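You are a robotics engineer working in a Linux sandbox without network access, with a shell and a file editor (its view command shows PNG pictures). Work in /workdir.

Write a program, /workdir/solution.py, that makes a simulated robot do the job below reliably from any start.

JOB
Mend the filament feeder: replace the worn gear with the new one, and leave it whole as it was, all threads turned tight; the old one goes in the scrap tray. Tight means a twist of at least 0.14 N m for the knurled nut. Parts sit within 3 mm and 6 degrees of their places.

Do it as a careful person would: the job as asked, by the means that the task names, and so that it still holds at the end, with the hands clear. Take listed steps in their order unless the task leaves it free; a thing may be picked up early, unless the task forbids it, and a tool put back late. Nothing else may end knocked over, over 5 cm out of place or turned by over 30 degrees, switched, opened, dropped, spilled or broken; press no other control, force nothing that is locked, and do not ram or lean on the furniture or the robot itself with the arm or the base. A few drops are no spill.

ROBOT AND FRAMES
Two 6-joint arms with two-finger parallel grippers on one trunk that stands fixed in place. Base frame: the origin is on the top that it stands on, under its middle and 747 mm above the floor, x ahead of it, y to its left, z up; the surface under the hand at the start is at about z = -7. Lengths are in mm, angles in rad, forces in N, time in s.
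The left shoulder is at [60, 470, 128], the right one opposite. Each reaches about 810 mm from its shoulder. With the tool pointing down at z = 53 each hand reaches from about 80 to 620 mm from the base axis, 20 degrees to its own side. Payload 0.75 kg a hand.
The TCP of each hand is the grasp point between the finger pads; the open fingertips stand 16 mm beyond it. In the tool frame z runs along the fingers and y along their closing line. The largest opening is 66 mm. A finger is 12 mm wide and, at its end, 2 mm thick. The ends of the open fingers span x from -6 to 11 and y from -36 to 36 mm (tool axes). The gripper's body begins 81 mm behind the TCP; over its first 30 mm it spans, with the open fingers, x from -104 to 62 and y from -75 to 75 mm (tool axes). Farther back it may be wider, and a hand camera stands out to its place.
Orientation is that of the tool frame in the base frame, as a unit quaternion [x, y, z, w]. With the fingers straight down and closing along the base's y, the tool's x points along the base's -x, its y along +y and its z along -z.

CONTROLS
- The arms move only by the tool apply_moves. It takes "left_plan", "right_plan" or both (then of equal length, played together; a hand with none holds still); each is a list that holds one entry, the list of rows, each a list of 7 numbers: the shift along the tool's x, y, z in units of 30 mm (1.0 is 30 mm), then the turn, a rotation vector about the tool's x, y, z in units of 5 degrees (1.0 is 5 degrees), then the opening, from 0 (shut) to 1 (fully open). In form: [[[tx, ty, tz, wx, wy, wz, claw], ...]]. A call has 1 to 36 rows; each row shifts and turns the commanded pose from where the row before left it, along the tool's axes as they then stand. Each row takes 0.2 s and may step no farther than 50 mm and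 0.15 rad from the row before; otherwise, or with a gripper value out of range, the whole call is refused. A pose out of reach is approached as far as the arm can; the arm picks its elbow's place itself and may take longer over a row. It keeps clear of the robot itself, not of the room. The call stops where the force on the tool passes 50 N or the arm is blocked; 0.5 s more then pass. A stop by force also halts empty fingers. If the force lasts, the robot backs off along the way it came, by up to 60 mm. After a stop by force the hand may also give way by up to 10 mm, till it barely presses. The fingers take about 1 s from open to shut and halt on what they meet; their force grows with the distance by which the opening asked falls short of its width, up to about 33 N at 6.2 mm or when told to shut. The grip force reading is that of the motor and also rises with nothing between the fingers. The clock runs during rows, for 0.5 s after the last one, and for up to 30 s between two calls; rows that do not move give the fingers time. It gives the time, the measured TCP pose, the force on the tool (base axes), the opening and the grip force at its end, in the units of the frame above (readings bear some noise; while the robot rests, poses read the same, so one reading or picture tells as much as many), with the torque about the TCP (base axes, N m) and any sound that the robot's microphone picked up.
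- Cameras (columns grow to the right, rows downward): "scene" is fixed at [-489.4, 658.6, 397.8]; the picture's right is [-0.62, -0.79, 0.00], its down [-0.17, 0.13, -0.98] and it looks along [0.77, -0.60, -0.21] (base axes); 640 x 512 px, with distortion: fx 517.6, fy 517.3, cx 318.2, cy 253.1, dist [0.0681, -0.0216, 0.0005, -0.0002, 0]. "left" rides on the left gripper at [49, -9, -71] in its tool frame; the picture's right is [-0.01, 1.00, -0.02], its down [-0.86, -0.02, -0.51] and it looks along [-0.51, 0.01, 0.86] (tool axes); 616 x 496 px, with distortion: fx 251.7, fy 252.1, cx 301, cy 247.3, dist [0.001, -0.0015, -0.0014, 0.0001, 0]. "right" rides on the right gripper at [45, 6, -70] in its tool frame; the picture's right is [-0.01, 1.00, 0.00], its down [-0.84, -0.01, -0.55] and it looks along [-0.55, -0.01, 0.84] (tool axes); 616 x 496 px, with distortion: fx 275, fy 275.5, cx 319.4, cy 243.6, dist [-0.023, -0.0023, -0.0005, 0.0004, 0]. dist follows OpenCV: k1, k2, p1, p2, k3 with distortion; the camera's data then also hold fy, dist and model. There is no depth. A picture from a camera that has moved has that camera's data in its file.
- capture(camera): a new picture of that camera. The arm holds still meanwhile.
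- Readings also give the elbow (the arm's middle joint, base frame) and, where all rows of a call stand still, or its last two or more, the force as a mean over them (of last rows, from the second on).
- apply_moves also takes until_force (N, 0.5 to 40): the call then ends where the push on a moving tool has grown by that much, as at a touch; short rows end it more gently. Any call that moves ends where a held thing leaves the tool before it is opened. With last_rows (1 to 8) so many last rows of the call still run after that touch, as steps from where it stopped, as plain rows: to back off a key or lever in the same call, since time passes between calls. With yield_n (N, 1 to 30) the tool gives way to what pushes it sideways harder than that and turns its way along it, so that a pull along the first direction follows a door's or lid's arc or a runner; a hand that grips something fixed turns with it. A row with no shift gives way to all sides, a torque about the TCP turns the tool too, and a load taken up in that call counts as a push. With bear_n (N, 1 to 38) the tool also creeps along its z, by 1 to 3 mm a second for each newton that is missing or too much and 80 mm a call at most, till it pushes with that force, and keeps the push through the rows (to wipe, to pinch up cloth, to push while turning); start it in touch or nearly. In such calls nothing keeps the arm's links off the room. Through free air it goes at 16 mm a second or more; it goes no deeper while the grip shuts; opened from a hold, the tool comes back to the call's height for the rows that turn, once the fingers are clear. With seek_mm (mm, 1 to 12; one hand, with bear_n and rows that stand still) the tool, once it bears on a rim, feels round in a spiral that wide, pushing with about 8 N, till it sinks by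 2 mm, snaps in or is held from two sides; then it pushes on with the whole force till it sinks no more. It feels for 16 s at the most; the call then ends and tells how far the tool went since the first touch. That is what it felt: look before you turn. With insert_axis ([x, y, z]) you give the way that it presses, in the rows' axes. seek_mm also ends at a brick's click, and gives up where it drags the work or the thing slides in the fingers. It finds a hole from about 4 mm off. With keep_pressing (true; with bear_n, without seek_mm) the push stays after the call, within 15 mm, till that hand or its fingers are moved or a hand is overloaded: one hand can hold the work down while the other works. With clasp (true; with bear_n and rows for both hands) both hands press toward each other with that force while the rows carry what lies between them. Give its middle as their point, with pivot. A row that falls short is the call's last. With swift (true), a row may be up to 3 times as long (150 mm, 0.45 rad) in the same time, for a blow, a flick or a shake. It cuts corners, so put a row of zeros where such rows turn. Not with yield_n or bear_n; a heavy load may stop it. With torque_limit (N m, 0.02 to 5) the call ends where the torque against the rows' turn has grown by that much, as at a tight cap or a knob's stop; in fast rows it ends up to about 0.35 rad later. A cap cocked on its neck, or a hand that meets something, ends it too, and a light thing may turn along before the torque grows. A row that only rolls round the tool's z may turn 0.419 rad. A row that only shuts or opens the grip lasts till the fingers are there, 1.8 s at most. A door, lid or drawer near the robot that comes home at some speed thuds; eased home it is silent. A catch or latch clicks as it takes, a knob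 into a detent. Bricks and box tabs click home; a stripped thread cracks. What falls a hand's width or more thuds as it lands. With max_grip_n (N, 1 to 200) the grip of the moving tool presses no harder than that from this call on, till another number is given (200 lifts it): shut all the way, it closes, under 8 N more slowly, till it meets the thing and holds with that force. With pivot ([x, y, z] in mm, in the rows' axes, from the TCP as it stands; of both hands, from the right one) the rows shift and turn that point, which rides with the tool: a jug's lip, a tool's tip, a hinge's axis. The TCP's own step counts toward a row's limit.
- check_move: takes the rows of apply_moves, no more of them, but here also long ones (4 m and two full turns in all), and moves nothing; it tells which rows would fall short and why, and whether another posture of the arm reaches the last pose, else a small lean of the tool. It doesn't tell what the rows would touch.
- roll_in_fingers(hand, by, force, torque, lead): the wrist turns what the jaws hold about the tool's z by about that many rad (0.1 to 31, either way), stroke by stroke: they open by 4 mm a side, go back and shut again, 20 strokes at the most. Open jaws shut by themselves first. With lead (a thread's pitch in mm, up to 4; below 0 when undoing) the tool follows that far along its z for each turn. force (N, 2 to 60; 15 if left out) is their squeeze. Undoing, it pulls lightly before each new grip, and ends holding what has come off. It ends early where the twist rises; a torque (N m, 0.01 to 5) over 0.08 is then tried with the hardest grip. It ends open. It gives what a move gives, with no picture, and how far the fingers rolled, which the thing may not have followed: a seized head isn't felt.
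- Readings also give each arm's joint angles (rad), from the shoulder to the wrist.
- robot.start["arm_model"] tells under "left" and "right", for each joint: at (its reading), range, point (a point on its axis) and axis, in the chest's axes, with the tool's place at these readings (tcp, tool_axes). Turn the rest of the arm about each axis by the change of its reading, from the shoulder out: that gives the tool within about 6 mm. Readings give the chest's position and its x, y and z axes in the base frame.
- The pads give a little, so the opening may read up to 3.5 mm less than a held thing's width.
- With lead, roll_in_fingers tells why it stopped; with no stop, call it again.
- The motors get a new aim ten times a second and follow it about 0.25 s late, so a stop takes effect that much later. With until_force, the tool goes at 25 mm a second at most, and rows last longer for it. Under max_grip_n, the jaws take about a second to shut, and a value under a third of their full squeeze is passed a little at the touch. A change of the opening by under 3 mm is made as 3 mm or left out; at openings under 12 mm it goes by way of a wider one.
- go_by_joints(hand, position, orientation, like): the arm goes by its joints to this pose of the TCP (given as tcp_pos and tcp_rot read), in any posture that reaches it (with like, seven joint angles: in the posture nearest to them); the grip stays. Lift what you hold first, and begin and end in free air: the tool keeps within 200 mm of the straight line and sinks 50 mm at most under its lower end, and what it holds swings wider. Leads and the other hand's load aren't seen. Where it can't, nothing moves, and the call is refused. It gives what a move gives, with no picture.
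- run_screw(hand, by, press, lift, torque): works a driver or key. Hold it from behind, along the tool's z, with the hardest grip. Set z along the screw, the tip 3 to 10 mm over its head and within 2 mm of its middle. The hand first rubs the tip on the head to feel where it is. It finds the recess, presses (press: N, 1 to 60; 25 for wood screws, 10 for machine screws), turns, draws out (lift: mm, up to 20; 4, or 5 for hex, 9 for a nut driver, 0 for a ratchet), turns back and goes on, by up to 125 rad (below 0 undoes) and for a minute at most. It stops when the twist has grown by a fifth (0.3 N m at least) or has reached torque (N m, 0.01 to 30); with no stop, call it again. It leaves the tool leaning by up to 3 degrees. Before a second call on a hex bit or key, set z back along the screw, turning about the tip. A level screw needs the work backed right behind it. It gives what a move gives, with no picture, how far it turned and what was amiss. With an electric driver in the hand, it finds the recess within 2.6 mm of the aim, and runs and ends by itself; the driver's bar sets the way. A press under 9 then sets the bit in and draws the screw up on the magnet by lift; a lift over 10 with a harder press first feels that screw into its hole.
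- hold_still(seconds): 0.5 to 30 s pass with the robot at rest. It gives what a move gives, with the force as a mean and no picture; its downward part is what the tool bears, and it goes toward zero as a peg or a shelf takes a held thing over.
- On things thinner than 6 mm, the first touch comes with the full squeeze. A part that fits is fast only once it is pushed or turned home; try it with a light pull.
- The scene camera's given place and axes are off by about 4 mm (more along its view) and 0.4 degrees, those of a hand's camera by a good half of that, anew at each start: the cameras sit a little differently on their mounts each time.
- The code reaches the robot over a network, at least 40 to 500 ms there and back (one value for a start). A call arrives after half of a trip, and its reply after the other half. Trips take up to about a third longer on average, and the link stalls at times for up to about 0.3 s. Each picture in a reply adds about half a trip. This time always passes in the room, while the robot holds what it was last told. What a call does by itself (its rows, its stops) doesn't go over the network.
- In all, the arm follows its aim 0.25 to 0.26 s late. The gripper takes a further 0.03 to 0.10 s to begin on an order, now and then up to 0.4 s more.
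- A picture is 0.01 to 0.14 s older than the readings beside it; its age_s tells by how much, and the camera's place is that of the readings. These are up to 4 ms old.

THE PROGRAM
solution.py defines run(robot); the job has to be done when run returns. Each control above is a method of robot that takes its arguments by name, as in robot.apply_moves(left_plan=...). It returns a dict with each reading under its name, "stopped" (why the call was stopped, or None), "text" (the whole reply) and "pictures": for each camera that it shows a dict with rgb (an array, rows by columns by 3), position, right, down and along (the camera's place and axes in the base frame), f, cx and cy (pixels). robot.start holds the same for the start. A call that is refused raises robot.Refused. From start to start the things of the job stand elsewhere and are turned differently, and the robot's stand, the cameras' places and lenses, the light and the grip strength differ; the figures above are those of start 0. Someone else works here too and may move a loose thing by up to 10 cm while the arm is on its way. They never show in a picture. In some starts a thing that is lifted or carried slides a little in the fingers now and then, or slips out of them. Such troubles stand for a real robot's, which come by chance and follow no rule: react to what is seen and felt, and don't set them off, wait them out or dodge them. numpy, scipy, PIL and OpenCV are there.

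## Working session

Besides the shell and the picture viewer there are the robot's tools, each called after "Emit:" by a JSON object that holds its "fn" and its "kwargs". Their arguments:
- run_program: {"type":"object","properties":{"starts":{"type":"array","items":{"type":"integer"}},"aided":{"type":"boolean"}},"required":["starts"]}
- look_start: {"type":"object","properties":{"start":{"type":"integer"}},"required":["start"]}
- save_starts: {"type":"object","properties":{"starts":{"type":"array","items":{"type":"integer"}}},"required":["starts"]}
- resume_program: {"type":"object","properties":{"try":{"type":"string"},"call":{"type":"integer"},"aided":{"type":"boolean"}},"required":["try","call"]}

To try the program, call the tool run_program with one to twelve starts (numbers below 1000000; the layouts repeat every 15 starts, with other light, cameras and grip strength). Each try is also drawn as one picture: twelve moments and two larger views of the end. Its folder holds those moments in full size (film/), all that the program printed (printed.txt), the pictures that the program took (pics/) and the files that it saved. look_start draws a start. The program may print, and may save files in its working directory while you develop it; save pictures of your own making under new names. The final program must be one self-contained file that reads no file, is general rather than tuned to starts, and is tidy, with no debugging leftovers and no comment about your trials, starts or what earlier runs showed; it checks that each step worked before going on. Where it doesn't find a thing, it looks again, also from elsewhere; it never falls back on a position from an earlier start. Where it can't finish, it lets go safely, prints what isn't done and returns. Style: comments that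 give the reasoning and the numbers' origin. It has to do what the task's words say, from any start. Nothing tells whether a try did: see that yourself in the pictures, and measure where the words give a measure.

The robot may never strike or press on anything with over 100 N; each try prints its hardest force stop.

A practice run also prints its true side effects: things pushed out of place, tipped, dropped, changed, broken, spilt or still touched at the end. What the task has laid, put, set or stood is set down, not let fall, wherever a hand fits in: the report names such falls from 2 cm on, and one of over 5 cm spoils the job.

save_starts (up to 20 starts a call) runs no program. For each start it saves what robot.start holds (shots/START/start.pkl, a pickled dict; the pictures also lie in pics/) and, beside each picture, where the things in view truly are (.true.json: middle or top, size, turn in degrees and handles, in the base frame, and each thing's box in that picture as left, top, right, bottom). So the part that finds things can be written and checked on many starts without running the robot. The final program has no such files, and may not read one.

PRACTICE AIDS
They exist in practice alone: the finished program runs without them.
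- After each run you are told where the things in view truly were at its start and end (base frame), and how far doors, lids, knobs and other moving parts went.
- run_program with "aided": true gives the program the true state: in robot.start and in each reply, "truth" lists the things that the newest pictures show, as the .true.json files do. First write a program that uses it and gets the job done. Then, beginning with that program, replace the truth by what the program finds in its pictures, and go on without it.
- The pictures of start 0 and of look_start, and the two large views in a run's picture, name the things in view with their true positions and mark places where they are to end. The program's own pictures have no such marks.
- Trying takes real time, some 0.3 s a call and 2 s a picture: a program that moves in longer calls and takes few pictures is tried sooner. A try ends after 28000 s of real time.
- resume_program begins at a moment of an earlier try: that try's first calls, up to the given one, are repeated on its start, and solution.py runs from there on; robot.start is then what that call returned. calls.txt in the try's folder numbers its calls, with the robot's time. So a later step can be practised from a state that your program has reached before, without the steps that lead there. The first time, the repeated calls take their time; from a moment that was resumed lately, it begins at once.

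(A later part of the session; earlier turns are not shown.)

```bash
cd /workdir && cat src/50_bench.py src/60_survey.py
```

```text
# ---------------------------------------------------------------------------
# The bench: what is known of the feeder, its parts, the trays and the free table.
# ---------------------------------------------------------------------------

TABLE = -7.0  # the table's height to within a centimetre, until the calibration measures it
TRAY_FLOOR = 4.0
CELL = 5.0
GRID = np.stack(np.meshgrid(np.arange(-200, 520, CELL), np.arange(-440, 440, CELL)), -1)


def tones(colours):
    """Brightness, red over green and blue over green, as logarithms: a change of light only shifts them."""
    red, green, blue = np.moveaxis(np.log(np.maximum(colours, 0) + 10), -1, 0)
    return np.stack([green, red - green, blue - green], -1)


def wood_in(view, wood):
    """The pixels that show bare table: patches of about its tone, grown up to the nearest sharp edges."""
    tone = tones(cv2.GaussianBlur(view.image, (0, 0), 1.2)) - wood
    slope = np.hypot(*(norm(cv2.Sobel(tone, -1, *order), axis=2) for order in ((1, 0), (0, 1)))) / 8
    light, redder, bluer = np.moveaxis(tone, 2, 0)
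    off_colour = np.hypot(redder / 0.09, bluer / 0.2)  # the grain stays under 1; glare takes it up to 3
    # Grain and shadows change by under 3 % a pixel. The floor is about half as bright as the table.
    plain = (slope < 0.03) & (off_colour < 3) & (light > -0.6) & ~view.hidden
    _, patches = cv2.connectedComponents(cv2.erode(plain.astype(np.uint8), np.ones((3, 3))), connectivity=4)
    alike = (off_colour < 1) & (light > -0.25)
    share = np.bincount(patches.ravel(), alike.ravel()) / np.bincount(patches.ravel())
    return alike | (share[patches] > 0.2) & (patches > 0)


class Tray(collections.namedtuple("Tray", "frame size height support")):
    def depth(self, points):
        """How far inside its outline the points lie."""
        return (self.size / 2 - np.abs(apply(inverse(self.frame), points)[..., :2])).min(-1)

    def rim(self):
        return Shape(box(*self.size, self.height - 1, self.height))

    def walls(self):
        length, width = self.size
        return Shape(*(box(8, width, 0, self.height, x=side * (length / 2 - 2)) for side in (1, -1)),
                     *(box(length, 8, 0, self.height, y=side * (width / 2 - 2)) for side in (1, -1))).moved(self.frame)


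class Part:
    """Its pose is always an upright frame on what it rests on; if it has fallen over, its shape is turned instead."""

    def __init__(self, name, kind, x):
        self.name, self.kind, self.x = name, kind, x
        self.pose = None  # where it lies; None while it is on the feeder
        self.tipped = 0  # in quarter turns: 1 is on its side, with its top along x, and 2 is upside down

    def resize(self, size):
        shape = self.kind.shape.moved(np.diag([size, size, size, 1]))
        self.seat = pose(size * np.array([self.x, 0, self.kind.seat]))
        self.seated_shape = shape.moved(self.seat)
        self.length, self.width, height = np.ptp(shape.corners, axis=0)
        self.travel = size * (self.kind.peg - self.kind.seat)  # from its seat till it is free
        self.rests, self.holds = [pose()], [size * self.kind.hold, self.width / 2 - 6.5, 1.5]
        if self.kind.waist:
            self.rests.append(pose([-size * self.kind.waist, 0, self.width / 2], turn([0, np.pi / 2, 0])))
        if self.kind in (NUT, KNOB):  # the others are the same either way up
            self.rests.append(pose([0, 0, height], turn([0, np.pi, 0])))
        self.shapes = [shape.moved(rest) for rest in self.rests]

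    @property
    def shape(self):
        return self.shapes[self.tipped]

    @property
    def hold(self):
        return self.holds[self.tipped]

    def has_heading(self, tipped=None):
        return self.kind is COVER or (self.tipped if tipped is None else tipped) == 1


def headings(part, tipped):
    """The turns to try in a search: steps that move the part's ends by about 3 mm."""
    return np.arange(0, np.pi, 6 / part.length) if part.has_heading(tipped) else (0,)


class Bench:
    def __init__(self):
        self.worn, self.new = Part("worn gear", GEAR, SHAFT), Part("new gear", GEAR, SHAFT)
        self.cover, self.knob = Part("cover", COVER, 0), Part("knob", KNOB, SHAFT)
        self.nuts = [Part("first nut", NUT, STUD), Part("second nut", NUT, -STUD)]
        self.parts = [self.worn, self.new, self.cover, *self.nuts, self.knob]
        self.new.pose = pose()
        self.feeder = None
        self.resize(0.965)  # feeders measure 93 to 100 % of the model

    def resize(self, size):
        self.size, self.body = size, feeder_body().moved(np.diag([size, size, size, 1]))
        for part in self.parts:
            part.resize(size)

    @property
    def table(self):
        return self.feeder[2, 3]

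    def model(self, without=None):
        return sum((p.seated_shape for p in self.parts if p.pose is None and p is not without), self.body)

    def seat_of(self, part):
        return self.feeder @ part.seat

    def place_of(self, part):
        return self.seat_of(part) if part.pose is None else part.pose

    def loose_parts(self, without):
        return [part for part in self.parts if part.pose is not None and part is not without]

    def obstacles(self, without):
        fixed = TRUNK + self.model(without).moved(self.feeder) + self.scrap_tray.walls() + self.parts_tray.walls()
        return sum((part.shape.moved(part.pose) for part in self.loose_parts(without)), fixed)

    def refit(self, view, without=None, reach=40):
        """The feeder isn't fixed, so it is followed from picture to picture. Gives how far it seems to have risen."""
        model = self.model(without)
        for within, yaws in ((4, (0,)), (reach, np.arange(-0.4, 0.41, 0.05))):
            frame, _ = search(view, model, self.feeder, within, yaws)
            frame, support = fit_pose([view], model, frame, [3, 3, 3, 0.005, 0.005, 0.02], NEAR * 2)
            if support > 0.42:
                top = apply(frame, 90 * UP) - 90 * UP
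                risen, self.feeder = top[2] - self.feeder[2, 3], upright(top, yaw_of(frame))
                LOG('  refit', support, top, np.degrees(yaw_of(frame)))
                return risen
        LOG('  refit FAILED', support)
        return None

    def refit_scrap_tray(self, view):
        tray = self.scrap_tray
        for reach, yaws in ((6, (0,)), (110, np.arange(-0.5, 0.51, 0.05))):
            frame, _ = search(view, tray.rim(), tray.frame, reach, yaws)
            frame, support = fit_pose([view], tray.rim(), frame, [3, 3, 3, 0, 0, 0.03], NEAR[:2])
            LOG('  tray', support, gap(tray.frame, frame))
            if support > 0.55:
                self.scrap_tray = tray._replace(frame=upright([*frame[:2, 3], self.table], yaw_of(frame)))
                return True
        return False

    def height_on_peg(self, view, part):
        """How far above its seat the view shows the part, or None if it doesn't show it there."""
        frame, support = max((fit_pose([view], part.shapes[0], shifted(self.seat_of(part), lift * UP), [0.3, 0.3, 2, 0, 0, 0])
                              for lift in (0, 3.5)), key=lambda result: result[1])
        LOG('  on peg', part.name, support, frame[:3, 3] - self.seat_of(part)[:3, 3])
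        return frame[2, 3] - self.seat_of(part)[2, 3] if support > 0.38 else None

    def unexplained(self, view, part):
        """The view without the edges that belong to the feeder and the other parts."""
        view = view.without_edges(self.model(part), self.feeder)
        for other in self.loose_parts(part):
            view = view.without(other.shape, other.pose)
        return view

    def locate(self, view, part, reach):
        """Look for a loose part within reach of where it was; tells whether it is there."""
        view = self.unexplained(view, part)
        frame, match = search(view, part.shape, part.pose, reach, np.arange(-4, 5) * 0.05 if part.has_heading() else (0,))
        frame, support = fit_pose([view], part.shape, frame, [3, 3, 1.5, 0, 0, 0.1 * part.has_heading()], NEAR * 2)
        LOG('  locate', part.name, reach, match, support, frame[:3, 3], frame[:3, 3] - part.pose[:3, 3])
        if support > 0.42:
            part.pose = frame
        return support > 0.42

    def guess_place(self, view, part, near, reach, rejected):
        """Where the view shows something most like the part, lying any way up, on the table or on the feeder."""
        view = self.unexplained(view, part)
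        for tray in (self.scrap_tray, self.parts_tray):
            view = view.without_edges(tray.rim(), tray.frame)

        def allowed(places):
            fresh = np.all([norm(places[:, :2] - place[:2], axis=1) > 25 for place in rejected], axis=0)
            return fresh & (self.into_unknown(places) < 15) & view.shows(view.pixels(places))

        floors = [(upright([*near[:2], self.table + 2]), reach)]
        floors += [(shifted(self.feeder, self.size * z * UP), within) for z, within in ((13, 65), (54, 45), (84, 45))]
        frame, match = max((search(view, shape, floor, within, headings(part, tipped), allowed)
                            for floor, within in floors for tipped, shape in enumerate(part.shapes)), key=lambda found: found[1])
        LOG('  guess', part.name, match, frame[:3, 3])
        return frame[:3, 3] if match > 0.2 else None

    def identify(self, views, part, place):
        """Tell from close views whether the part lies at this place, and which way up and round.

        Ways are compared by their total of well matched edges, as some differ only in showing a hole or a hub."""
        views, fits = [self.unexplained(view, part) for view in views], []
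        for (tipped, shape), view in itertools.product(enumerate(part.shapes), views):
            start, _ = search(view, shape, upright(place), 14, headings(part, tipped))
            middle = shape.corners[:, 0].min() + shape.corners[:, 0].max()
            for way in (pose(), upright([middle, 0, 0], np.pi))[:1 + part.has_heading(tipped)]:
                frame, support = fit_pose(views, shape, start @ way, [4, 4, 5, 0, 0, 0.2 * part.has_heading(tipped)], NEAR[:3] * 2)
                seen = sum(Edges(view, shape, frame).votes.sum() for view in views)
                fits.append(((support - 0.4) * seen, support, tipped, frame))
        _, support, tipped, frame = max(fits, key=lambda found: found[0])
        LOG('  identify', part.name, tipped, support, frame[:3, 3], np.degrees(yaw_of(frame)), [(round(f[0]), f[2]) for f in fits])
        if support > 0.5:
            part.pose, part.tipped = frame, tipped
        return support > 0.5

    def into_unknown(self, points):
        """How far the points lie beyond the area that was seen to hold nothing tall, such as the leaflet."""
        cells = np.round((points[..., :2] - GRID[0, 0]) / CELL).clip(0, np.array(GRID.shape[1::-1]) - 1).astype(int)
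        return self.unknown[cells[..., 1], cells[..., 0]]

    def free_spots(self, part, arms, shared=False):
        """A few places on bare table for the part, near the feeder and in easy reach (of both arms, if shared)."""
        away = norm(GRID - self.feeder[:2, 3], axis=2)
        room = np.minimum(self.room, away - 70) - part.length / 2
        for other in self.loose_parts(part):
            room = np.minimum(room, norm(GRID - other.pose[:2, 3], axis=2) - (other.length + part.length) / 2)
        ways = np.linspace(GRID, np.broadcast_to(self.feeder[:2, 3], GRID.shape), 6)[:-1]
        hazard = 4 * self.into_unknown(ways).max(0) + 4 * np.maximum(135 - norm(ways, axis=3).min(0), 0)
        radii = [norm(GRID - arm.shoulder[:2], axis=2) for arm in arms]
        for radius in [np.maximum(*radii) - 100] if shared else radii:
            # The open fingers need 20 mm beside a part; more is better, should it be knocked.
            cost = np.abs(away - 150) + np.abs(radius - 400) / 4 + 5 * np.maximum(40 - room, 0) + hazard
            cost[(room < 14) | (radius < 220) | (radius > 560) | (norm(GRID, axis=2) < 130)] = np.inf
            for _ in range(2):
                if np.isfinite(cost.min()):
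                    spot = GRID.reshape(-1, 2)[cost.argmin()]
                    yield upright([*spot, self.table]), cost.min() / 50
                    cost[norm(GRID - spot, axis=2) < 50] = np.inf

    def find_feeder(self, views):
        """Try the feeder's shape, at all turns, under each yellow spot (its knob) that has red (its plate) near it."""
        best, model = 0.45, self.model()
        for view in views:
            red, green, blue = np.moveaxis(np.log(view.image + 20), 2, 0)
            yellow = cv2.GaussianBlur(np.minimum(red, green) - blue, (0, 0), 4)
            spots = yellow - cv2.GaussianBlur(yellow, (0, 0), 14)
            plate = cv2.blur((red - green > 0.6).astype(np.float32), (81, 81))
            spots *= (spots == cv2.dilate(spots, np.ones((41, 41)))) * np.minimum(plate, 0.03) * ~view.hidden
            for index in np.argsort(-spots, axis=None)[:2]:
                knob = view.on_level(np.unravel_index(index, spots.shape)[::-1], TABLE + 97)[0]
                if norm(knob[:2] - view.camera[:2, 3]) > 450:
                    continue
                frame, _ = search(view, model, upright(knob - 97 * UP), 8, np.arange(0, np.pi, 0.1))
                frame, support = fit_pose([view], model, frame, [10, 10, 15, 0.06, 0.06, 0.1], NEAR * 2)
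                support *= view.shows(Edges(view, model, frame, hidden_too=True).pixels).mean() ** 0.25
                if support > best:
                    top = view.on_level(view.pixels(apply(frame, 90 * UP)), TABLE + 90)[0]
                    best, self.feeder = support, upright(top - 90 * UP, yaw_of(frame))

    def map_table(self, views):
        """Mark where some view shows bare table, and find the trays. Tells whether both were found."""
        cells = level(GRID.reshape(-1, 2), self.table).reshape(*GRID.shape[:2], 3)
        around = norm(cells - self.feeder[:3, 3], axis=2) < 200  # most of this is table
        votes, trays = np.zeros(GRID.shape[:2]), {"scrap": [], "parts": []}
        for view in views:
            pixels = view.pixels(cells)
            seen = view.without(self.model(), self.feeder).shows(pixels)
            if (seen & around).sum() < 0.15 * around.sum():
                continue
            wood = np.diag(np.percentile(tones(view.colours(pixels))[seen & around], [70, 50, 50], axis=0))
            columns, rows = pixels[seen].round().astype(int).T
            votes[seen] += wood_in(view, wood)[rows, columns] - 0.3  # tall things and shadows hide some of it
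            _, redder, bluer = np.moveaxis(tones(view.image) - wood, 2, 0)
            for least in (0.12, 0.25, 0.4):  # glare washes the colours out, so several bounds are tried
                trays["scrap"] += self.trays_in(view, redder > least, 19)
                trays["parts"] += self.trays_in(view, bluer - redder > 0.5 + least, 10)
        if not all(trays.values()):
            return False
        self.scrap_tray, self.parts_tray = (max(found, key=lambda tray: tray.support) for found in trays.values())
        bare = cv2.morphologyEx((votes > 0).astype(np.uint8), cv2.MORPH_CLOSE, np.ones((3, 3)))  # over the planks' seams
        _, regions = cv2.connectedComponents(cv2.morphologyEx(bare, cv2.MORPH_OPEN, np.ones((3, 3))))
        bare = np.isin(regions, regions[norm(cells - self.feeder[:3, 3], axis=2) < 100]) & (regions > 0)
        known = bare | (norm(cells - self.feeder[:3, 3], axis=2) < 120)
        for tray in (self.scrap_tray, self.parts_tray):
            bare &= tray.depth(cells) < -3
            known |= tray.depth(cells) > -15
        self.unknown = cv2.distanceTransform((~known).astype(np.uint8), cv2.DIST_L2, 5) * CELL
        self.room = cv2.distanceTransform(np.pad(bare, 1).astype(np.uint8), cv2.DIST_L2, 5)[1:-1, 1:-1] * CELL
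        self.new.pose = shifted(self.parts_tray.frame, TRAY_FLOOR * UP)
        return True

    def trays_in(self, view, mask, height):
        """The patches of a mask that have a tray's size and outline."""
        mask = cv2.morphologyEx((mask & ~view.hidden).astype(np.uint8), cv2.MORPH_OPEN, np.ones((2, 2)))
        for contour in cv2.findContours(mask, cv2.RETR_EXTERNAL, cv2.CHAIN_APPROX_SIMPLE)[0]:
            if min(cv2.boundingRect(contour)[2:]) < 40:
                continue
            outline = cv2.convexHull(view.on_level(contour, self.table + height)[:, :2].astype(np.float32))
            middle, size, degrees = cv2.minAreaRect(outline)
            if min(size) > 80 and max(size) < 210 and cv2.contourArea(outline) > 0.85 * np.prod(size):
                frame, rim = upright([*middle, self.table], np.radians(degrees)), Shape(box(*size, height - 1, height))
                edges = Edges(view, rim, frame, hidden_too=True)
                support = (edges.steps(3)[1][:, 0] * view.shows(edges.pixels)).mean()
                if support > 0.5:
                    yield Tray(frame, np.array(size), height, support)


# ---------------------------------------------------------------------------
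# The survey: find the things, and calibrate both arms on the feeder.
# ---------------------------------------------------------------------------

OVERHEAD = 310.0  # the fingertips then pass over the 265 mm tall leaflet
# Looks over the table as x, y (to the arm's own side), yaw, pitch; the second round only if something is missing.
SURVEY_ROUNDS = (((320, 150, 0, 0.05), (200, 150, 0, 0.3), (90, 220, 0, 0.5)),
                 ((260, 120, -1.2, 0.1), (380, 260, -0.6, 0.2), (120, 130, -2.2, 0.2), (260, 330, 0, 0.3)))
# Looks at the feeder as yaw (from the arm's own direction), setback and height. Turning the
# hand separates the errors of the wrist's joints; changing its distance tells the feeder's size.
CALIBRATION_LOOKS = ((0.3, 90, 230), (0.3, 0, 210), (1.3, 0, 145), (2.5, 10, 145), (0.1, 30, 138))


def park(arm):
    if not arm.parked:
        lifted = shifted(arm.tool, UP * np.clip(OVERHEAD - arm.tool[2, 3], 0, 110))
        arm.move(lifted, fingers_down([300, arm.own * 400, OVERHEAD], 0), stride=40)
        arm.parked = True


def survey(arms, bench):
    """Gives the arms with the one that is nearer to the feeder first."""
    shots, calibrated = [], False
    for looks in SURVEY_ROUNDS:
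        for arm in arms:
            park(arm)
        for arm in arms:
            for x, y, yaw, pitch in looks:
                arm.move(fingers_down([x, arm.own * y, OVERHEAD], arm.own * yaw, pitch), stride=40)
                shots.append((arm, arm.shoot()))
            park(arm)
        if not calibrated:
            for arm in arms:
                arm.find_mount([shot[0] for owner, shot in shots if owner is arm])
            bench.find_feeder([arm.view_of(*shot) for arm, shot in shots])
            if bench.feeder is None:
                continue
            arms = sorted(arms, key=lambda arm: norm(bench.feeder[:3, 3] - arm.shoulder))
            shots += measure_feeder(arms[::-1], bench)
            calibrated = True
        if bench.map_table([arm.view_of(*shot) for arm, shot in shots]):
            return arms
    raise Trouble("the feeder and both trays could not be found")


def measure_feeder(arms, bench):
    """Calibrate the arms on the feeder, and find its pose, its size and which end is which. Gives the shots taken."""
    model, feeder, shots = bench.model(), bench.feeder, []
    ways, sightings, votes = [pose(), upright([0, 0, 0], np.pi)], [[], []], np.zeros(2)
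    for arm, other in zip(arms, arms[::-1]):
        park(other)
        agreeing = 0
        for count, (yaw, setback, height) in enumerate(CALIBRATION_LOOKS * 2):
            if count >= len(CALIBRATION_LOOKS) and agreeing >= 4:
                break
            if height < 200 and not agreeing:
                continue  # too low for a hand whose place is still some centimetres uncertain
            yaw = arm.azimuth(feeder[:3, 3]) + arm.own * (yaw - 0.3 * (count // len(CALIBRATION_LOOKS)))
            arm.move(fingers_down(feeder[:3, 3] + height * UP - setback * heading(yaw), yaw))
            shots.append((arm, arm.shoot()))
            view = arm.view_of(*shots[-1][1])
            reach, yaws = (15, (-0.03, 0, 0.03)) if agreeing else (50, np.arange(-0.2, 0.21, 0.05))
            for k, way in enumerate(ways):
                start, _ = search(view, model, feeder @ way, reach, yaws)
                seen, support = max((fit_pose([view], model, start, [20, 20, 20, 0.1, 0.1, 0.1], stages)
                                     for stages in (NEAR * 2, FAR)), key=lambda result: result[1])
                if support > 0.45:
                    sightings[k].append((arm, arm.joints, inverse(view.camera) @ seen))
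                    votes[k] += support
            if votes.any():
                k = votes.argmax()
                found, size, errors = calibrate(arms, sightings[k], bench.feeder @ ways[k])
                feeder = found @ ways[k]
                agreeing = sum(owner is arm and error < 2.5 for (owner, _, _), error in zip(sightings[k], errors))
        if agreeing < 4:
            raise Trouble(f"the {arm.side} camera's views of the feeder do not agree")
    LOG('calibrated', votes, found[:3, 3], bench.size * size, [np.degrees(arm.offsets) for arm in arms], errors)
    bench.feeder = found
    bench.resize(bench.size * size)
    return shots
```

```bash
cd /workdir && cat src/70_grasps.py; cat dev/hooks.py dev/devlog.py dev/lib.py dev/sum.py dev/viz.py dev/last.sh
```

```text
# ---------------------------------------------------------------------------
# Grasps: which hand carries a part, and how it is turned at either end of the way.
# ---------------------------------------------------------------------------

PINCH = pose([2, 0, TIP - 4])  # the middle of the pads' ends
PITCHES = np.arange(-5, 6) * 0.13
TIPPING = (np.pi / 4, -np.pi / 4)  # going from one of these leans to the other stands a fallen part up
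Grasp = collections.namedtuple("Grasp", "arm pitch turn")  # turn: the hand's yaw, from the part's own
Plan = collections.namedtuple("Plan", "cost start target end")


def hand_on(part, frame, grasp):
    """The tool's pose on the part. A leaning pad's corner dips, so the hand stays higher for it."""
    height = part.hold + 4 * np.cos(grasp.pitch) + 6 * abs(np.sin(grasp.pitch))
    pinch = pose([0, 0, TIP - 4]) if part.kind is NUT and not part.tipped else PINCH  # on the wrist's axis, to be turned
    return fingers_down(frame[:3, 3] + height * UP, yaw_of(frame) + grasp.turn, grasp.pitch) @ inverse(pinch)


def span(part, grasp):
    """The part's width between the fingers."""
    return np.ptp(part.shape.corners @ heading(grasp.turn + np.pi / 2))


def pose_cost(arm, bench, tool, opening, obstacles, lift=0.0, bend=1):
    """How awkward a pose is, for the arm's reach and for the room round the hand; infinite if it can't be had.

    bend is the way that the wrist has to be bent: a straight one is hard to steer."""
    stretch = max(arm.stretch(tool), arm.stretch(shifted(tool, lift * UP)))
    twist = wrap(yaw_of(tool) - arm.azimuth(tool[:3, 3]))
    if not 170 < stretch < REACH - 4 or abs(twist) > 2.6:
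        return np.inf
    housing = apply(tool, HOUSING.points)
    housing_room = min(obstacles.clearance(housing).min(), housing[:, 2].min() - bench.table + 5)
    finger_room = obstacles.clearance(apply(tool, fingers(round(opening), 75).points)).min()
    joints = arm.solve(tool) if housing_room > 3 and finger_room > -1 else None
    if joints is None or bend * joints[4] < 0.25 or abs(joints[5]) > 2.7:
        return np.inf
    return ((max(stretch - 540, 0) / 25) ** 2 + (max(25 - housing_room, 0) / 8) ** 2 + max(3.5 - finger_room, 0) ** 2 / 2
            + (twist / 2.5) ** 2 + (bench.into_unknown(housing).max() / 30) ** 2)


def grasps_at(arms, bench, part, frame, pitches, lift=15):
    """The costs of all ways to hold the part at this place and to lift it straight."""
    obstacles, costs = bench.obstacles(part), {}
    for grasp in itertools.starmap(Grasp, itertools.product(arms, pitches, np.arange(24) * np.pi / 12)):
        cost = pose_cost(grasp.arm, bench, hand_on(part, frame, grasp), span(part, grasp) + 8, obstacles, lift)
        if np.isfinite(cost):
            costs[grasp] = cost + 8 * abs(grasp.pitch)
    return costs


def plan_carry(arms, bench, part, targets, to_seat=False, tipping=False):
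    """The best grasp where the part is, target, and grasp there; None if no one hand can do it.

    The hand keeps its lean unless it is to tip the part. The cover and the knob go back on the feeder
    turned as they came off, and a nut is turned on its stud by an upright hand."""

    def holds(grasp):
        if part.kind is COVER:  # only its width fits between the fingers
            return abs(np.sin(grasp.turn)) < 0.01
        if part.tipped == 1 and tipping:  # the hand leans toward the end that is to be on top
            return np.sign(grasp.pitch) * np.cos(grasp.turn) > 0.99
        return part.tipped != 1 or abs(np.sin(2 * grasp.turn)) < 0.01

    seated = part.pose is None
    pitches = TIPPING if tipping else (0,) if part.kind is NUT and (seated or to_seat) else PITCHES
    starts = grasps_at(arms, bench, part, bench.place_of(part), pitches, 15 + part.travel * seated)
    plans = []
    for target, extra in targets:
        ends = grasps_at(arms, bench, part, target, pitches, 15 + part.travel * to_seat)
        for start, end in itertools.product(filter(holds, starts), ends):
            if start.arm is not end.arm or end.pitch != (-start.pitch if tipping else start.pitch):
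                continue
            if to_seat and part.kind in (COVER, KNOB) and start.turn != end.turn:
                continue
            cost = starts[start] + ends[end] + extra
            if part.tipped - tipping == 1:  # left on its side, it is easiest to stand up if it lies across the arm
                lying = yaw_of(target) + end.turn - start.turn * (not tipping)
                cost += 5 * np.cos(lying - end.arm.azimuth(target[:3, 3])) ** 2
            plans.append(Plan(cost, start, target, end))
    LOG_PLAN(part, plans)
    return min(plans, key=lambda plan: plan.cost, default=None)


# Places on the feeder's plate and foot where fingertips can hold it down. Held at an edge, it would just tip.
HOLDS = ((22, 20, 54), (36, 20, 54), (-31, 20, 54), (-38, 20, 54), (15, 32, 13), (36, 10, 13), (-34, 10, 13))


def plan_hold(arm, other, bench):
    """Poses that bring the shut fingertips to 8 mm over such a place, slanting in under the other hand."""
    obstacles = bench.obstacles(None) + (HOUSING + fingers(round(other.opening), 90)).moved(other.tool)
    best = np.inf, None
    for (x, y, z), side in itertools.product(HOLDS, (1, -1)):
        tips = apply(bench.feeder, bench.size * np.array([x, side * y, z])) + 8 * UP
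        for swing, lean, roll in itertools.product((-0.6, -0.3, 0, 0.3, 0.6), (1.0, 1.15, 1.25), (-1.57, 0, 1.57)):
            tool = fingers_down(tips, arm.azimuth(tips) + swing, -lean) @ upright([0, 0, -TIP], roll)
            way = [tool @ pose([0, 0, -back]) for back in (110, 60, 20, 0)]
            cost = lean + 4 * abs(swing) + 10 * max(abs(x) / FOOT[0], y / FOOT[1])
            for frame in way[::-1]:
                if cost < best[0]:
                    cost += pose_cost(arm, bench, frame, 0, obstacles, bend=-1) / 2
            if cost < best[0]:
                best = cost, way
    if best[1] is None:
        raise Trouble("there is no room to hold the feeder down")
    LOG('  hold', best[0], apply(inverse(bench.feeder), (best[1][-1] @ TIPS)[:3, 3]), arm.solve(best[1][-1]))
    return best[1]


import sys, traceback
_R=[None]; _OUT=[None]
def LOG(*a):
    if _OUT[0]: print(_R[0].n,*[round(float(v),2) if isinstance(v,(float,np.floating)) else v for v in a],file=_OUT[0])
def begin(robot):
    _R[0]=robot=Logged(robot); _OUT[0]=open('out.txt','w',buffering=1); return robot
BEGIN=begin
def LOG_PLAY(a,r):
    st=r['stopped'] or ''; ex={k:v for k,v in r.items() if 'approached' in k or k=='heard'}
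    if ex or st and not any(w in st for w in('as much as was asked','it sank')): LOG('    !',a.side,st[:110],ex)
def LOG_PLAN(part,plans):
    if not plans: return LOG('  no plan')
    c,a,t,b=min(plans,key=lambda p:p[0]); LOG('  plan',c,a.arm.side,a.pitch,round(np.degrees(a.turn)),round(np.degrees(b.turn)),t[:3,3],'t',a.arm.reply['time'])
def CHECKPOINT(rp,left):
    b=rp.bench; LOG('CHECKPOINT',left)
    pickle.dump(dict(left=left,arms=[{k:v for k,v in vars(a).items() if k!='robot'} for a in rp.arms],poses=[p.pose for p in b.parts],size=b.size,
        bench={k:(tuple(v) if isinstance(v,tuple) else v) for k,v in vars(b).items() if isinstance(v,(np.ndarray,tuple,float))}),open(f'ck{_R[0].n}.pkl','wb'))
def restore(robot,f):
    d=pickle.load(open('/workdir/runs/'+f,'rb')); rp=Repair.__new__(Repair); rp.grip=None; b=rp.bench=Bench(); b.resize(d['size']); rp.arms=[]
    for k,v in d['bench'].items(): setattr(b,k,Tray(*v) if 'tray' in k else v)
    for p,q in zip(b.parts,d['poses']): p.pose=q
    for v in d['arms']: a=Arm.__new__(Arm); vars(a).update(v); a.robot=robot; rp.arms.append(a)
    return rp,d['left']
def guarded(f):
    def g(robot):
        try: f(robot)
        except Exception: LOG('CRASH',traceback.format_exc()); print('CRASH')
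    return g
"""development-only wrapper that records every call"""
import pickle, time, numpy as np
np.set_printoptions(precision=2, suppress=True, linewidth=220)
class Logged:
    def __init__(s, robot):
        s._r=robot; s.start=robot.start; s.Refused=robot.Refused; s.n=0; s.tag=''
        s._f=open('log.pkl','wb'); s._dump('start',{},robot.start)
    def _dump(s,name,kw,r):
        pickle.dump(dict(n=s.n,name=name,kw=kw,r=r,tag=s.tag),s._f); s._f.flush()
    def note(s,/,**kw): s._dump('note',kw,None)
    def __getattr__(s,name):
        f=getattr(s._r,name)
        def g(**kw):
            r=f(**kw); s.n+=1; s._dump(name,kw,r); return r
        return g
def load(d):
    out=[]
    with open(d+'/log.pkl','rb') as f:
        while True:
            try: out.append(pickle.load(f))
            except Exception: break
    return out
import glob as _g, sys, pickle, json, time
for _f in sorted(_g.glob('/workdir/src/*.py')): exec(compile(open(_f).read(),_f,'exec'))
sys.path.insert(0,'/workdir/dev')
from devlog import *
exec(open('/workdir/dev/viz.py').read())
exec(open('/workdir/dev/hooks.py').read())
# one-line summary of aided runs
import sys,re; sys.path.insert(0,'/workdir/dev')
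from devlog import *
for d in sys.argv[1:]:
    o=open(d+'/out.txt').read(); ck=re.findall(r'CHECKPOINT (\d+)',o)
    print('==',d.split('/')[-1],'left',ck[-1] if ck else None,'carries',o.count('=== carry'),'holds',o.count('holding'),'touches',len(re.findall(r'touch -?[\d.]+ \[.*\] \[',o)),'seeks',o.count('sought'),open(d+'/printed.txt').read()[:150].strip())
    for l in o.split('\n'):
        if re.search('SLIP|CRASH|TROUBLE|FAILED|HUNT|Error|thud|crack',l): print('   ',l[:170])
def draw(v,items,crop=None,sc=2,gam=0.7,mask=False,text=None):
    im=(255*(v.rgb/255.)**gam).astype(np.uint8)
    if mask: im[v.hidden]=im[v.hidden]//2+np.array([60,0,0],np.uint8)
    if crop is not None and len(crop)==3:
        u,w=np.clip(v.pixels(np.array(crop[0],float)),[crop[1],crop[2]],v.size-[crop[1],crop[2]]).astype(int); crop=(u-crop[1],w-crop[2],u+crop[1],w+crop[2])
    l,t,r,b=crop or (0,0,im.shape[1],im.shape[0])
    im=cv2.resize(im[t:b,l:r],None,fx=sc,fy=sc,interpolation=cv2.INTER_CUBIC if sc>=1 else cv2.INTER_AREA)
    for (sh,M),col in zip(items,[(0,255,0),(255,0,255),(0,255,255),(255,0,0)]*3):
        for p in Edges(v,sh,M).pixels:
            q=(p-[l,t]+0.5)*sc-0.5
            cv2.circle(im,(int(round(q[0])),int(round(q[1]))),1 if sc>1.2 else 0,col,-1)
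    if text: cv2.putText(im,text,(3,14),0,.5,(0,0,0),3); cv2.putText(im,text,(3,14),0,.5,(0,255,255),1)
    return im
def save(ims,cols,out='/tmp/a.png'):
    h=max(i.shape[0] for i in ims); w=max(i.shape[1] for i in ims)
    W=np.zeros((h*((len(ims)+cols-1)//cols),w*cols,3),np.uint8)
    for i,im in enumerate(ims): W[i//cols*h:i//cols*h+im.shape[0],i%cols*w:i%cols*w+im.shape[1]]=im
    cv2.imwrite(out,W[...,::-1])
class Fake:
    def __init__(s,start): s.start=start
def looks(run):
    L=load(run); out=[]
    for e,n in zip(L,L[1:]):
        if e['name']=='capture' and n['name']=='note' and 'camera' in n['kw']:
            k=n['kw']; v=View(list(e['r']['pictures'].values())[0],k['camera']); v.hidden=v.outline(fingers(round(k['opening']),75),k['tool'])
            v.k=k; v.tag=e['tag']; v.n=e['n']; v.truth=e['r'].get('truth'); out.append(v)
    return out
def sv(n):
    S=pickle.load(open(f'/tmp/sv{n}.pkl','rb')); V=[]
    for d in S['views']: v=View.__new__(View); vars(v).update(d); V.append(v)
    b=Bench(); b.resize(S['s']); b.feeder=S['F']; return b,V,S
def mapim(b,V,extra=()):
    g=np.stack(np.meshgrid(np.arange(-200,520,2.5),np.arange(-440,440,2.5)),-1); c=np.dstack([g,np.full(g.shape[:2],b.table)]); im=np.zeros((*g.shape[:2],3)); best=np.full(g.shape[:2],1e9)
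    for v in V:
        p=v.pixels(c); d=norm(g-v.camera[:2,3],axis=2)/v.camera[2,3]**2; m=v.shows(p)&(d<best); im[m]=v.colours(p)[m]; best[m]=d[m]
    im=(255*(im.clip(0,255)/255)**.8).astype(np.uint8); P=lambda p:np.round((np.array(p)[...,:2]-[-200,-440])/2.5).astype(np.int32)
    if hasattr(b,'room'):
        r=cv2.resize(b.room,None,fx=2,fy=2)
        for t,col in((3,(0,255,0)),(40,(255,255,255))): cv2.drawContours(im,cv2.findContours((r>t).astype(np.uint8),cv2.RETR_LIST,1)[0],-1,col,1)
        for t in(b.scrap_tray,b.parts_tray): cv2.polylines(im,[P(apply(t.frame,level(rectangle(*t.size),0)))],True,(255,0,255),1)
    for p,r in extra: cv2.circle(im,tuple(P(p).tolist()),int(r/2.5),(0,255,255),1)
    return np.ascontiguousarray(im.transpose(1,0,2)[::-1,::-1])
#!/bin/bash
# newest run directories (or the newest of one start)
n=$(ls /workdir/runs | cut -d_ -f1 | sort -n | tail -1)
if [ -n "$1" ]; then ls -d /workdir/runs/*_start$1 | sort | tail -1; else ls -dv /workdir/runs/${n}_*; fi
```

```bash
cd /workdir && cat src/80_job.py
```

```text
# ---------------------------------------------------------------------------
# The repair.
# ---------------------------------------------------------------------------

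SEAT, SCRAP, ASIDE = "on the feeder", "in the scrap tray", "aside"
STROKE = 2.7  # the wrist turns this far either way; its stops are at 3.05
TIGHT = 0.28  # N m: twice what is asked, as the reading is only good to about 0.05; the feeder turns along at 0.45
HOLDS = ((22, 20, 54), (36, 20, 54), (-31, 20, 54), (-38, 20, 54), (15, 32, 13), (36, 10, 13), (-34, 10, 13))


class Repair:
    def __init__(self, robot):
        self.arms = [Arm(robot, side) for side in ("left", "right")]
        self.bench = Bench()
        self.grip = None  # the held part's pose in the tool frame

    def steps(self):
        bench = self.bench
        yield "find the feeder and the trays", self.survey
        yield "pull the knob off", lambda: self.carry(bench.knob, ASIDE)
        for nut in bench.nuts:
            yield f"undo the {nut.name}", lambda nut=nut: self.carry(nut, ASIDE)
        yield "lift the cover off", lambda: self.carry(bench.cover, ASIDE)
        yield "put the worn gear in the scrap tray", lambda: self.carry(bench.worn, SCRAP)
        yield "fit the new gear", lambda: self.carry(bench.new, SEAT)
        yield "put the cover back", lambda: self.carry(bench.cover, SEAT)
        for nut in bench.nuts:
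            yield f"put the {nut.name} back", lambda nut=nut: self.carry(nut, SEAT)
            yield f"tighten the {nut.name}", lambda nut=nut: self.screw_down(nut)
        yield "press the knob back on", lambda: self.carry(bench.knob, SEAT)

    def survey(self):
        self.arms = survey(self.arms, self.bench)
        self.hunt(self.bench.new)

    def travel(self, arm, goal):
        """Go up, over the feeder's height to above the goal, and down to it; gives the height that is left."""
        for other in self.arms:
            if other is not arm:
                park(other)
        clear = self.bench.table + 101 * self.bench.size + TIP + 27  # a held gear hangs 12 mm below the fingertips
        miss = gap(arm.tool, goal)
        if norm(miss[:2]) > 8 or norm(miss[3:]) > 0.1:
            if arm.tool[2, 3] < clear - 5:
                arm.rise(clear - arm.tool[2, 3], stride=12.0)
            arm.move(shifted(goal, UP * max(clear - goal[2, 3], 0)), stride=16.0 if arm.held_width else 30.0)
        return arm.lower(goal)

    def let_go(self, arm):
        """Open the fingers, once whatever they hold rests on something."""
        if arm.held_width:
            arm.lower(shifted(arm.tool, (self.bench.table + TIP - arm.tool[2, 3]) * UP))
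            arm.relax()
        if arm.claw == 0 and not arm.parked:
            arm.set_claw(arm.opening + 12)

    def carry(self, part, where):
        """Take a part somewhere, starting afresh whenever it isn't where it was, or slips."""
        bench = self.bench
        for _ in range(10):
            LOG('=== carry', part.name, where)
            targets = {SEAT: [(bench.seat_of(part), 0)], ASIDE: bench.free_spots(part, self.arms),
                       SCRAP: [(shifted(bench.scrap_tray.frame, TRAY_FLOOR * UP), 0)]}[where]
            plan, leg = plan_carry(self.arms, bench, part, targets, where is SEAT), where
            if plan is None:  # one hand sets it down where the other can take over
                plan, leg = plan_carry(self.arms, bench, part, bench.free_spots(part, self.arms, shared=True), False), ASIDE
            if plan is None:
                raise Trouble(f"no hand can get at the {part.name}")
            start, target, end = plan
            try:
                if not self.take(part, start):
                    self.hunt(part)
                elif (self.put_on(part, end) if leg is SEAT else self.set_down(part, target, end)) and leg is where:
                    return
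            except Slip:
                LOG('SLIP', part.name, start.arm.tool[:3, 3])
                part.pose = upright([*start.arm.tool[:2, 3], bench.table], yaw_of(start.arm.tool @ self.grip))
                self.hunt(part)
        raise Trouble(f"the {part.name} could not be put {where}")

    def hunt(self, part):
        """Look for a part that has been moved or has fallen."""
        bench = self.bench
        part.pose = bench.place_of(part)
        place = part.pose[:3, 3]
        arm = min(self.arms, key=lambda arm: norm(place - arm.shoulder))
        arm.claw = FULL_OPENING
        for yaw in (0.3, 2.0, -1.4):
            yaw = arm.azimuth(place) + arm.own * yaw
            self.travel(arm, fingers_down([*place[:2], bench.table + 180] + 50 * heading(yaw), yaw))
            view = arm.look()
            if norm(place[:2] - bench.seat_of(part)[:2, 3]) < 30 and bench.height_on_peg(view, part) is not None:
                part.pose = None
                return
            if bench.locate(view, part, 130):
                return
        raise Trouble(f"the {part.name} is nowhere to be seen")

    def find(self, view, part):
        """The part's pose as this view shows it, if it is about where it should be."""
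        bench = self.bench
        if part.pose is not None:
            return part.pose if bench.locate(view, part, 12) else None
        bench.refit(view)
        height = bench.height_on_peg(view, part)
        return None if height is None else shifted(bench.seat_of(part), height * UP)

    def take(self, part, grasp):
        """Grip a part and lift it clear; tells whether it was there to be gripped."""
        arm, bench, seated = grasp.arm, self.bench, part.pose is None
        arm.claw = min(part.width + (8 if seated else 18), FULL_OPENING)
        frame = bench.place_of(part)
        self.travel(arm, shifted(hand_on(part, frame, grasp), UP * max(22, seated * (part.travel + 5))))
        frame = self.find(arm.look(), part)
        if frame is None:
            return False
        goal = hand_on(part, frame, grasp)
        if norm(arm.miss(goal)[:2]) > 2:
            arm.settle(shifted(goal, UP * (arm.tool[2, 3] - goal[2, 3] - 2)), within=1.0, height=3.0)
        left = arm.lower(goal)
        frame = self.find(arm.look(), part)
        LOG('  lowered', left)
        if left > 4 or frame is None:
            arm.rise(25)
            return False
        arm.settle(hand_on(part, frame, grasp), within=0.5 if seated else 1.0)
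        if seated and part.kind is NUT:
            self.unscrew(arm, part)
        elif not self.close_on(arm, part, frame):
            arm.set_claw(part.width + 8)
            arm.rise(25)
            return False
        elif seated:
            self.pull_off(arm, part)
        if seated:
            part.pose = frame
            arm.rise(part.travel + 4, stride=4.0)
        return True

    def close_on(self, arm, part, frame):
        gripped = arm.grip(part.width)
        self.grip = inverse(arm.tool) @ frame
        self.grip[1, 3] = 0  # the fingers centre it
        LOG('  grip', part.name, gripped, arm.opening, self.grip[:3, 3])
        return gripped

    def see_grip(self, arm, view, part):
        """Measure how the part sits in the fingers, where it may have slid."""
        pinch = arm.tool @ PINCH
        starts = [arm.tool @ self.grip, search(view, part.shape, arm.tool @ self.grip, 8)[0]]
        best = 0.0
        for start, tilt in itertools.product(starts, (0.01, 0.2)):
            held = inverse(pinch) @ start
            step, support = fit(lambda x: [(view, part.shape, pinch @ nudge(x) @ held)], [3, 1, 2, 0.01, tilt, 0.02], NEAR * 2)
            LOG('    in hand', tilt, support, step * [1, 1, 1, 57, 57, 57])
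            if support > best + 0.04:  # a freer fit has to be clearly better
                best, found = support, PINCH @ nudge(step) @ held
        if best > 0.35:
            self.grip = found
        LOG('  in hand', part.name, best, self.grip[:3, 3])

    def draw(self, arm, part, forces=(4, 6)):
        """Pull on a gripped part with each force in turn; tells whether it came loose.

        If it stays fast, or the feeder comes along, the hand goes back."""
        start, feeder = arm.tool, self.bench.feeder
        for force in forces:
            arm.press(force * UP)
            LOG('    pull', force, arm.tool[:3, 3] - start[:3, 3], arm.force)
            if 1.2 < arm.tool[2, 3] - start[2, 3] < 4:
                arm.move(shifted(start, 5.5 * UP), stride=1.5, exact=True, blockable=True)
            if arm.tool[2, 3] - start[2, 3] >= 3:
                break
        risen = arm.tool[2, 3] - start[2, 3]
        LOG('  draw', part.name, risen, arm.force, arm.heard)
        if risen >= 3:
            along = self.bench.refit(arm.look().without(part.shape, arm.tool @ self.grip), part)
            LOG('  along', along)
            if along is not None and along < risen / 2:
                return True
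            self.bench.feeder = feeder
            arm.move(start, stride=1.5, exact=True, blockable=True)
        arm.relax()
        return False

    def pull_off(self, arm, part):
        """A push fit can hold up to 20 N, more than the feeder's 12 N weight; the other hand then holds that down."""
        if self.draw(arm, part, (4, 6, 8, 9)):
            return
        helper = next(other for other in self.arms if other is not arm)
        way_in = self.way_to_hold(helper, arm)
        at_rest, low = helper.joints, helper.solve(way_in[0])
        high = low - [0, 0.4, 0, 0, 0, 0]
        helper.set_claw(0)
        helper.swing_to(high)
        try:
            helper.aim_at(*np.linspace(high, low, 9)[1:])
            helper.move(way_in[1], stride=10.0, exact=True)
            helper.move(way_in[2], stride=3.0, exact=True)
            left = helper.lower(shifted(way_in[2], -14 * UP))
            LOG('  touch', left, apply(inverse(self.bench.feeder), (helper.tool @ TIPS)[:3, 3]))
            for force in (10, 20, 20):
                helper.press(-force * UP)
            LOG('  holding', apply(inverse(self.bench.feeder), (helper.tool @ TIPS)[:3, 3]), helper.force)
            came = self.draw(arm, part, range(10, 30, 2))
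        finally:
            helper.press(0 * UP)
            helper.move(way_in[2], stride=3.0, exact=True)
            helper.move(way_in[0], stride=10.0, exact=True)
            helper.aim_at(*np.linspace(low, high, 7)[1:])
            helper.swing_to(at_rest)
            park(helper)
        if not came:
            raise Trouble(f"the {part.name} does not come off")

    def way_to_hold(self, arm, other):
        """Poses that bring the shut fingertips down on the feeder, slanting in under the other hand.

        They press on its plate or its foot, near the middle: held at an edge, it would just tip."""
        bench = self.bench
        obstacles, poses = bench.obstacles(None) + (HOUSING + fingers(round(other.opening), 90)).moved(other.tool), []
        for (x, y, z), side in itertools.product(HOLDS, (1, -1)):
            tips = apply(bench.feeder, bench.size * np.array([x, side * y, z])) + 8 * UP
            for swing, lean, roll in itertools.product((-0.6, -0.3, 0, 0.3, 0.6), (0.85, 1.0, 1.15), (-1.57, 0, 1.57)):
                tool = fingers_down(tips, arm.azimuth(tips) + swing, -lean) @ upright([0, 0, -TIP], roll)
                off_middle = max(abs(x) / FOOT[0], y / FOOT[1])
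                cost = pose_cost(arm, tool, 0, obstacles, bench.table) + lean + 4 * abs(swing) + 10 * off_middle
                if np.isfinite(cost):
                    forearm, bend = np.abs(arm.solve(tool)[3:5])
                    cost += forearm + 50 * max(0.25 - bend, 0)  # a straight wrist is hard to steer
                    cost += max(pose_cost(arm, tool @ pose([0, 0, -back]), 0, obstacles, bench.table) for back in (40, 80, 110))
                poses.append((cost, tool))
        cost, tool = min(poses, key=lambda entry: entry[0])
        LOG('  hold', cost, apply(inverse(bench.feeder), (tool @ TIPS)[:3, 3]), tool[:3, 2], tool[:3, 0], arm.solve(tool))
        if not np.isfinite(cost):
            raise Trouble("there is no room to hold the feeder down")
        return [tool @ pose([0, 0, -back]) for back in (110, 20, 0)]

    def set_down(self, part, target, grasp):
        """Stand the held part on the table or in a tray, by touch; tells whether it is seen to stand there."""
        arm = grasp.arm
        self.travel(arm, shifted(hand_on(part, target, grasp), 25 * UP))
        self.see_grip(arm, arm.look(), part)
        goal = upright(target[:3, 3], yaw_of(arm.tool @ self.grip)) @ inverse(self.grip)
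        left = arm.lower(shifted(goal, -12 * UP), force=7.0)
        arm.relax()
        held = arm.tool @ self.grip
        part.pose = upright(held[:3, 3], yaw_of(held))
        LOG('  set down', left - 12, part.pose[:3, 3], arm.force)
        arm.set_claw(part.width + 14)
        arm.rise(22)
        return self.bench.locate(arm.look(), part, 8)

    def put_on(self, part, grasp):
        """Put the held part on its seat; tells whether it is seen to sit there. Failing that, it is set down again."""
        arm, bench = grasp.arm, self.bench
        if part.kind is NUT:  # the wrist is wound back for a whole stroke
            grasp = grasp._replace(turn=arm.azimuth(bench.seat_of(part)[:3, 3]) + 2.5 - yaw_of(bench.feeder))
        for _ in range(4):
            if self.slide_on(part, grasp) and self.make_fast(arm, part):
                arm.relax()
                arm.set_claw(part.width + 8)
                part.pose = None
                arm.rise(max(20, part.travel))
                return self.find(arm.look(), part) is not None
            arm.rise(part.travel + 12 - self.height_held(arm, part), stride=3.0)
        self.set_aside(part, grasp)
        return False

    def set_aside(self, part, grasp):
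        ends = [(cost + extra, target, end) for target, extra in self.bench.free_spots(part, [grasp.arm])
                for end, cost in grasps_at([grasp.arm], self.bench, part, target, 15).items() if end.pitch == grasp.pitch]
        if not ends:
            raise Trouble(f"there is no room to set the {part.name} down")
        self.set_down(part, *min(ends, key=lambda end: end[0])[1:])

    def height_held(self, arm, part):
        return (arm.tool @ self.grip)[2, 3] - self.bench.seat_of(part)[2, 3]

    def slide_on(self, part, grasp):
        """Lower the held part over its peg; tells whether it went down."""
        arm, bench = grasp.arm, self.bench
        self.travel(arm, shifted(hand_on(part, bench.seat_of(part), grasp), (part.travel + 14) * UP))
        view = arm.look()
        self.see_grip(arm, view, part)
        bench.refit(view.without(part.shape, arm.tool @ self.grip))
        yaw = yaw_of(bench.feeder if part.kind in (COVER, KNOB) else arm.tool @ self.grip)
        goal = upright(bench.seat_of(part)[:3, 3], yaw) @ inverse(self.grip)
        arm.heard = ""
        arm.move(shifted(goal, (part.travel + 7) * UP), shifted(goal, (part.travel + 2) * UP), stride=1.5, exact=True)
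        arm.settle(shifted(goal, (part.travel + 2) * UP), within=0.4)
        arm.lower(shifted(goal, (part.travel - 6) * UP), force=7.0)
        touch = self.height_held(arm, part)
        LOG('  touch', touch - part.travel, arm.miss(goal)[:3] @ bench.feeder[:3, :3], arm.force)
        if touch > part.travel - 1.5:  # the holes leave about 0.6 mm of play, which is about what the pictures tell
            arm.seek()
            LOG('  sought', self.height_held(arm, part) - part.travel, arm.miss(goal)[:3] @ bench.feeder[:3, :3], arm.force)
            if self.height_held(arm, part) > touch - 2:
                return False
        if part.kind is NUT:  # it rests on its thread
            return True
        arm.lower(shifted(arm.tool, -(self.height_held(arm, part) + 8) * UP))
        LOG('  down', self.height_held(arm, part), arm.force)
        return self.height_held(arm, part) < (4.5 if part.kind is KNOB else 3)

    def make_fast(self, arm, part):
        """Start a nut on its thread, or press the knob home; tells whether it then holds."""
        if part.kind is NUT:
            arm.press(-2 * UP)
            arm.roll_to(STROKE)
            arm.relax()
            return not self.draw(arm, part)
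        if part.kind is KNOB:
            for force in range(8, 41, 4):
                if "snap" not in arm.heard:
                    arm.press(-force * UP)
                    LOG('  press', force, self.height_held(arm, part), arm.force, arm.heard)
            arm.press(0 * UP)
            return "snap" in arm.heard or not self.draw(arm, part)
        return True

    def regrip_nut(self, arm, nut, wrist):
        """Open, wind the wrist round, and grip the nut dead centre: off centre, a turn drags the feeder about."""
        arm.set_claw(nut.width + 11)
        arm.relax()
        arm.roll_to(wrist)
        view = arm.look()
        self.bench.refit(view.without(nut.shape, shifted(self.bench.seat_of(nut), 2 * UP)), nut)
        height = self.bench.height_on_peg(view, nut)
        frame = shifted(self.bench.seat_of(nut), UP * (2 if height is None else height))
        arm.settle(fingers_down(frame[:3, 3] + (TIP + nut.hold) * UP, yaw_of(arm.tool)))
        arm.relax()
        if not self.close_on(arm, nut, frame):
            raise Slip
        return height

    def unscrew(self, arm, nut):
        """The thread is 3.9 mm long and a stroke takes 0.7 of that; from 2.7 mm on, a light pull tests it."""
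        for _ in range(14):
            height = self.regrip_nut(arm, nut, STROKE)
            arm.roll_to(-STROKE)
            if (height is None or height > 2.7) and self.draw(arm, nut):
                return
        raise Trouble(f"the {nut.name} does not come off")

    def screw_down(self, nut):
        place = self.bench.seat_of(nut)[:3, 3] + (TIP + nut.hold + 4) * UP
        arm = min(self.arms, key=lambda arm: norm(place - arm.shoulder) + 30 * arm.parked)
        arm.claw = nut.width + 11
        self.travel(arm, fingers_down(place, arm.azimuth(place) if arm.parked else yaw_of(arm.tool)))
        for _ in range(14):
            height = self.regrip_nut(arm, nut, -STROKE)
            free = arm.roll_to(STROKE, torque_limit=0.12)
            LOG('  stroke', height, free, arm.wrist, arm.twist)
            if (not free or arm.twist > 0.12) and self.tighten(arm, nut):
                arm.set_claw(nut.width + 11)
                arm.rise(25)
                self.find(arm.look(), nut)
                return
        raise Trouble(f"the {nut.name} does not get tight")

    def tighten(self, arm, nut):
        height = self.regrip_nut(arm, nut, -1.0)
        twists = []
        while arm.wrist < 1.0 and len(twists) < 60:
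            arm.roll_to(arm.wrist + 0.04 * (not twists or twists[-1] < TIGHT))
            twists.append(arm.twist)
            if len(twists) >= 3 and min(twists[-3:]) >= TIGHT:
                break
        LOG('  tighten', height, arm.wrist, np.array(twists))
        return np.mean(twists[-3:]) > 0.22


def run(robot):
    robot = BEGIN(robot)
    repair = Repair(robot)
    steps = list(repair.steps())
    try:
        while steps:
            steps[0][1]()
            steps.pop(0)
            CHECKPOINT(repair, len(steps))
    except (Trouble, robot.Refused) as trouble:
        LOG('TROUBLE', traceback.format_exc())
        print(f"Stopped: {trouble}. Not done: {'; '.join(name for name, _ in steps)}.")
    for arm in repair.arms:
        repair.let_go(arm)
        park(arm)
```

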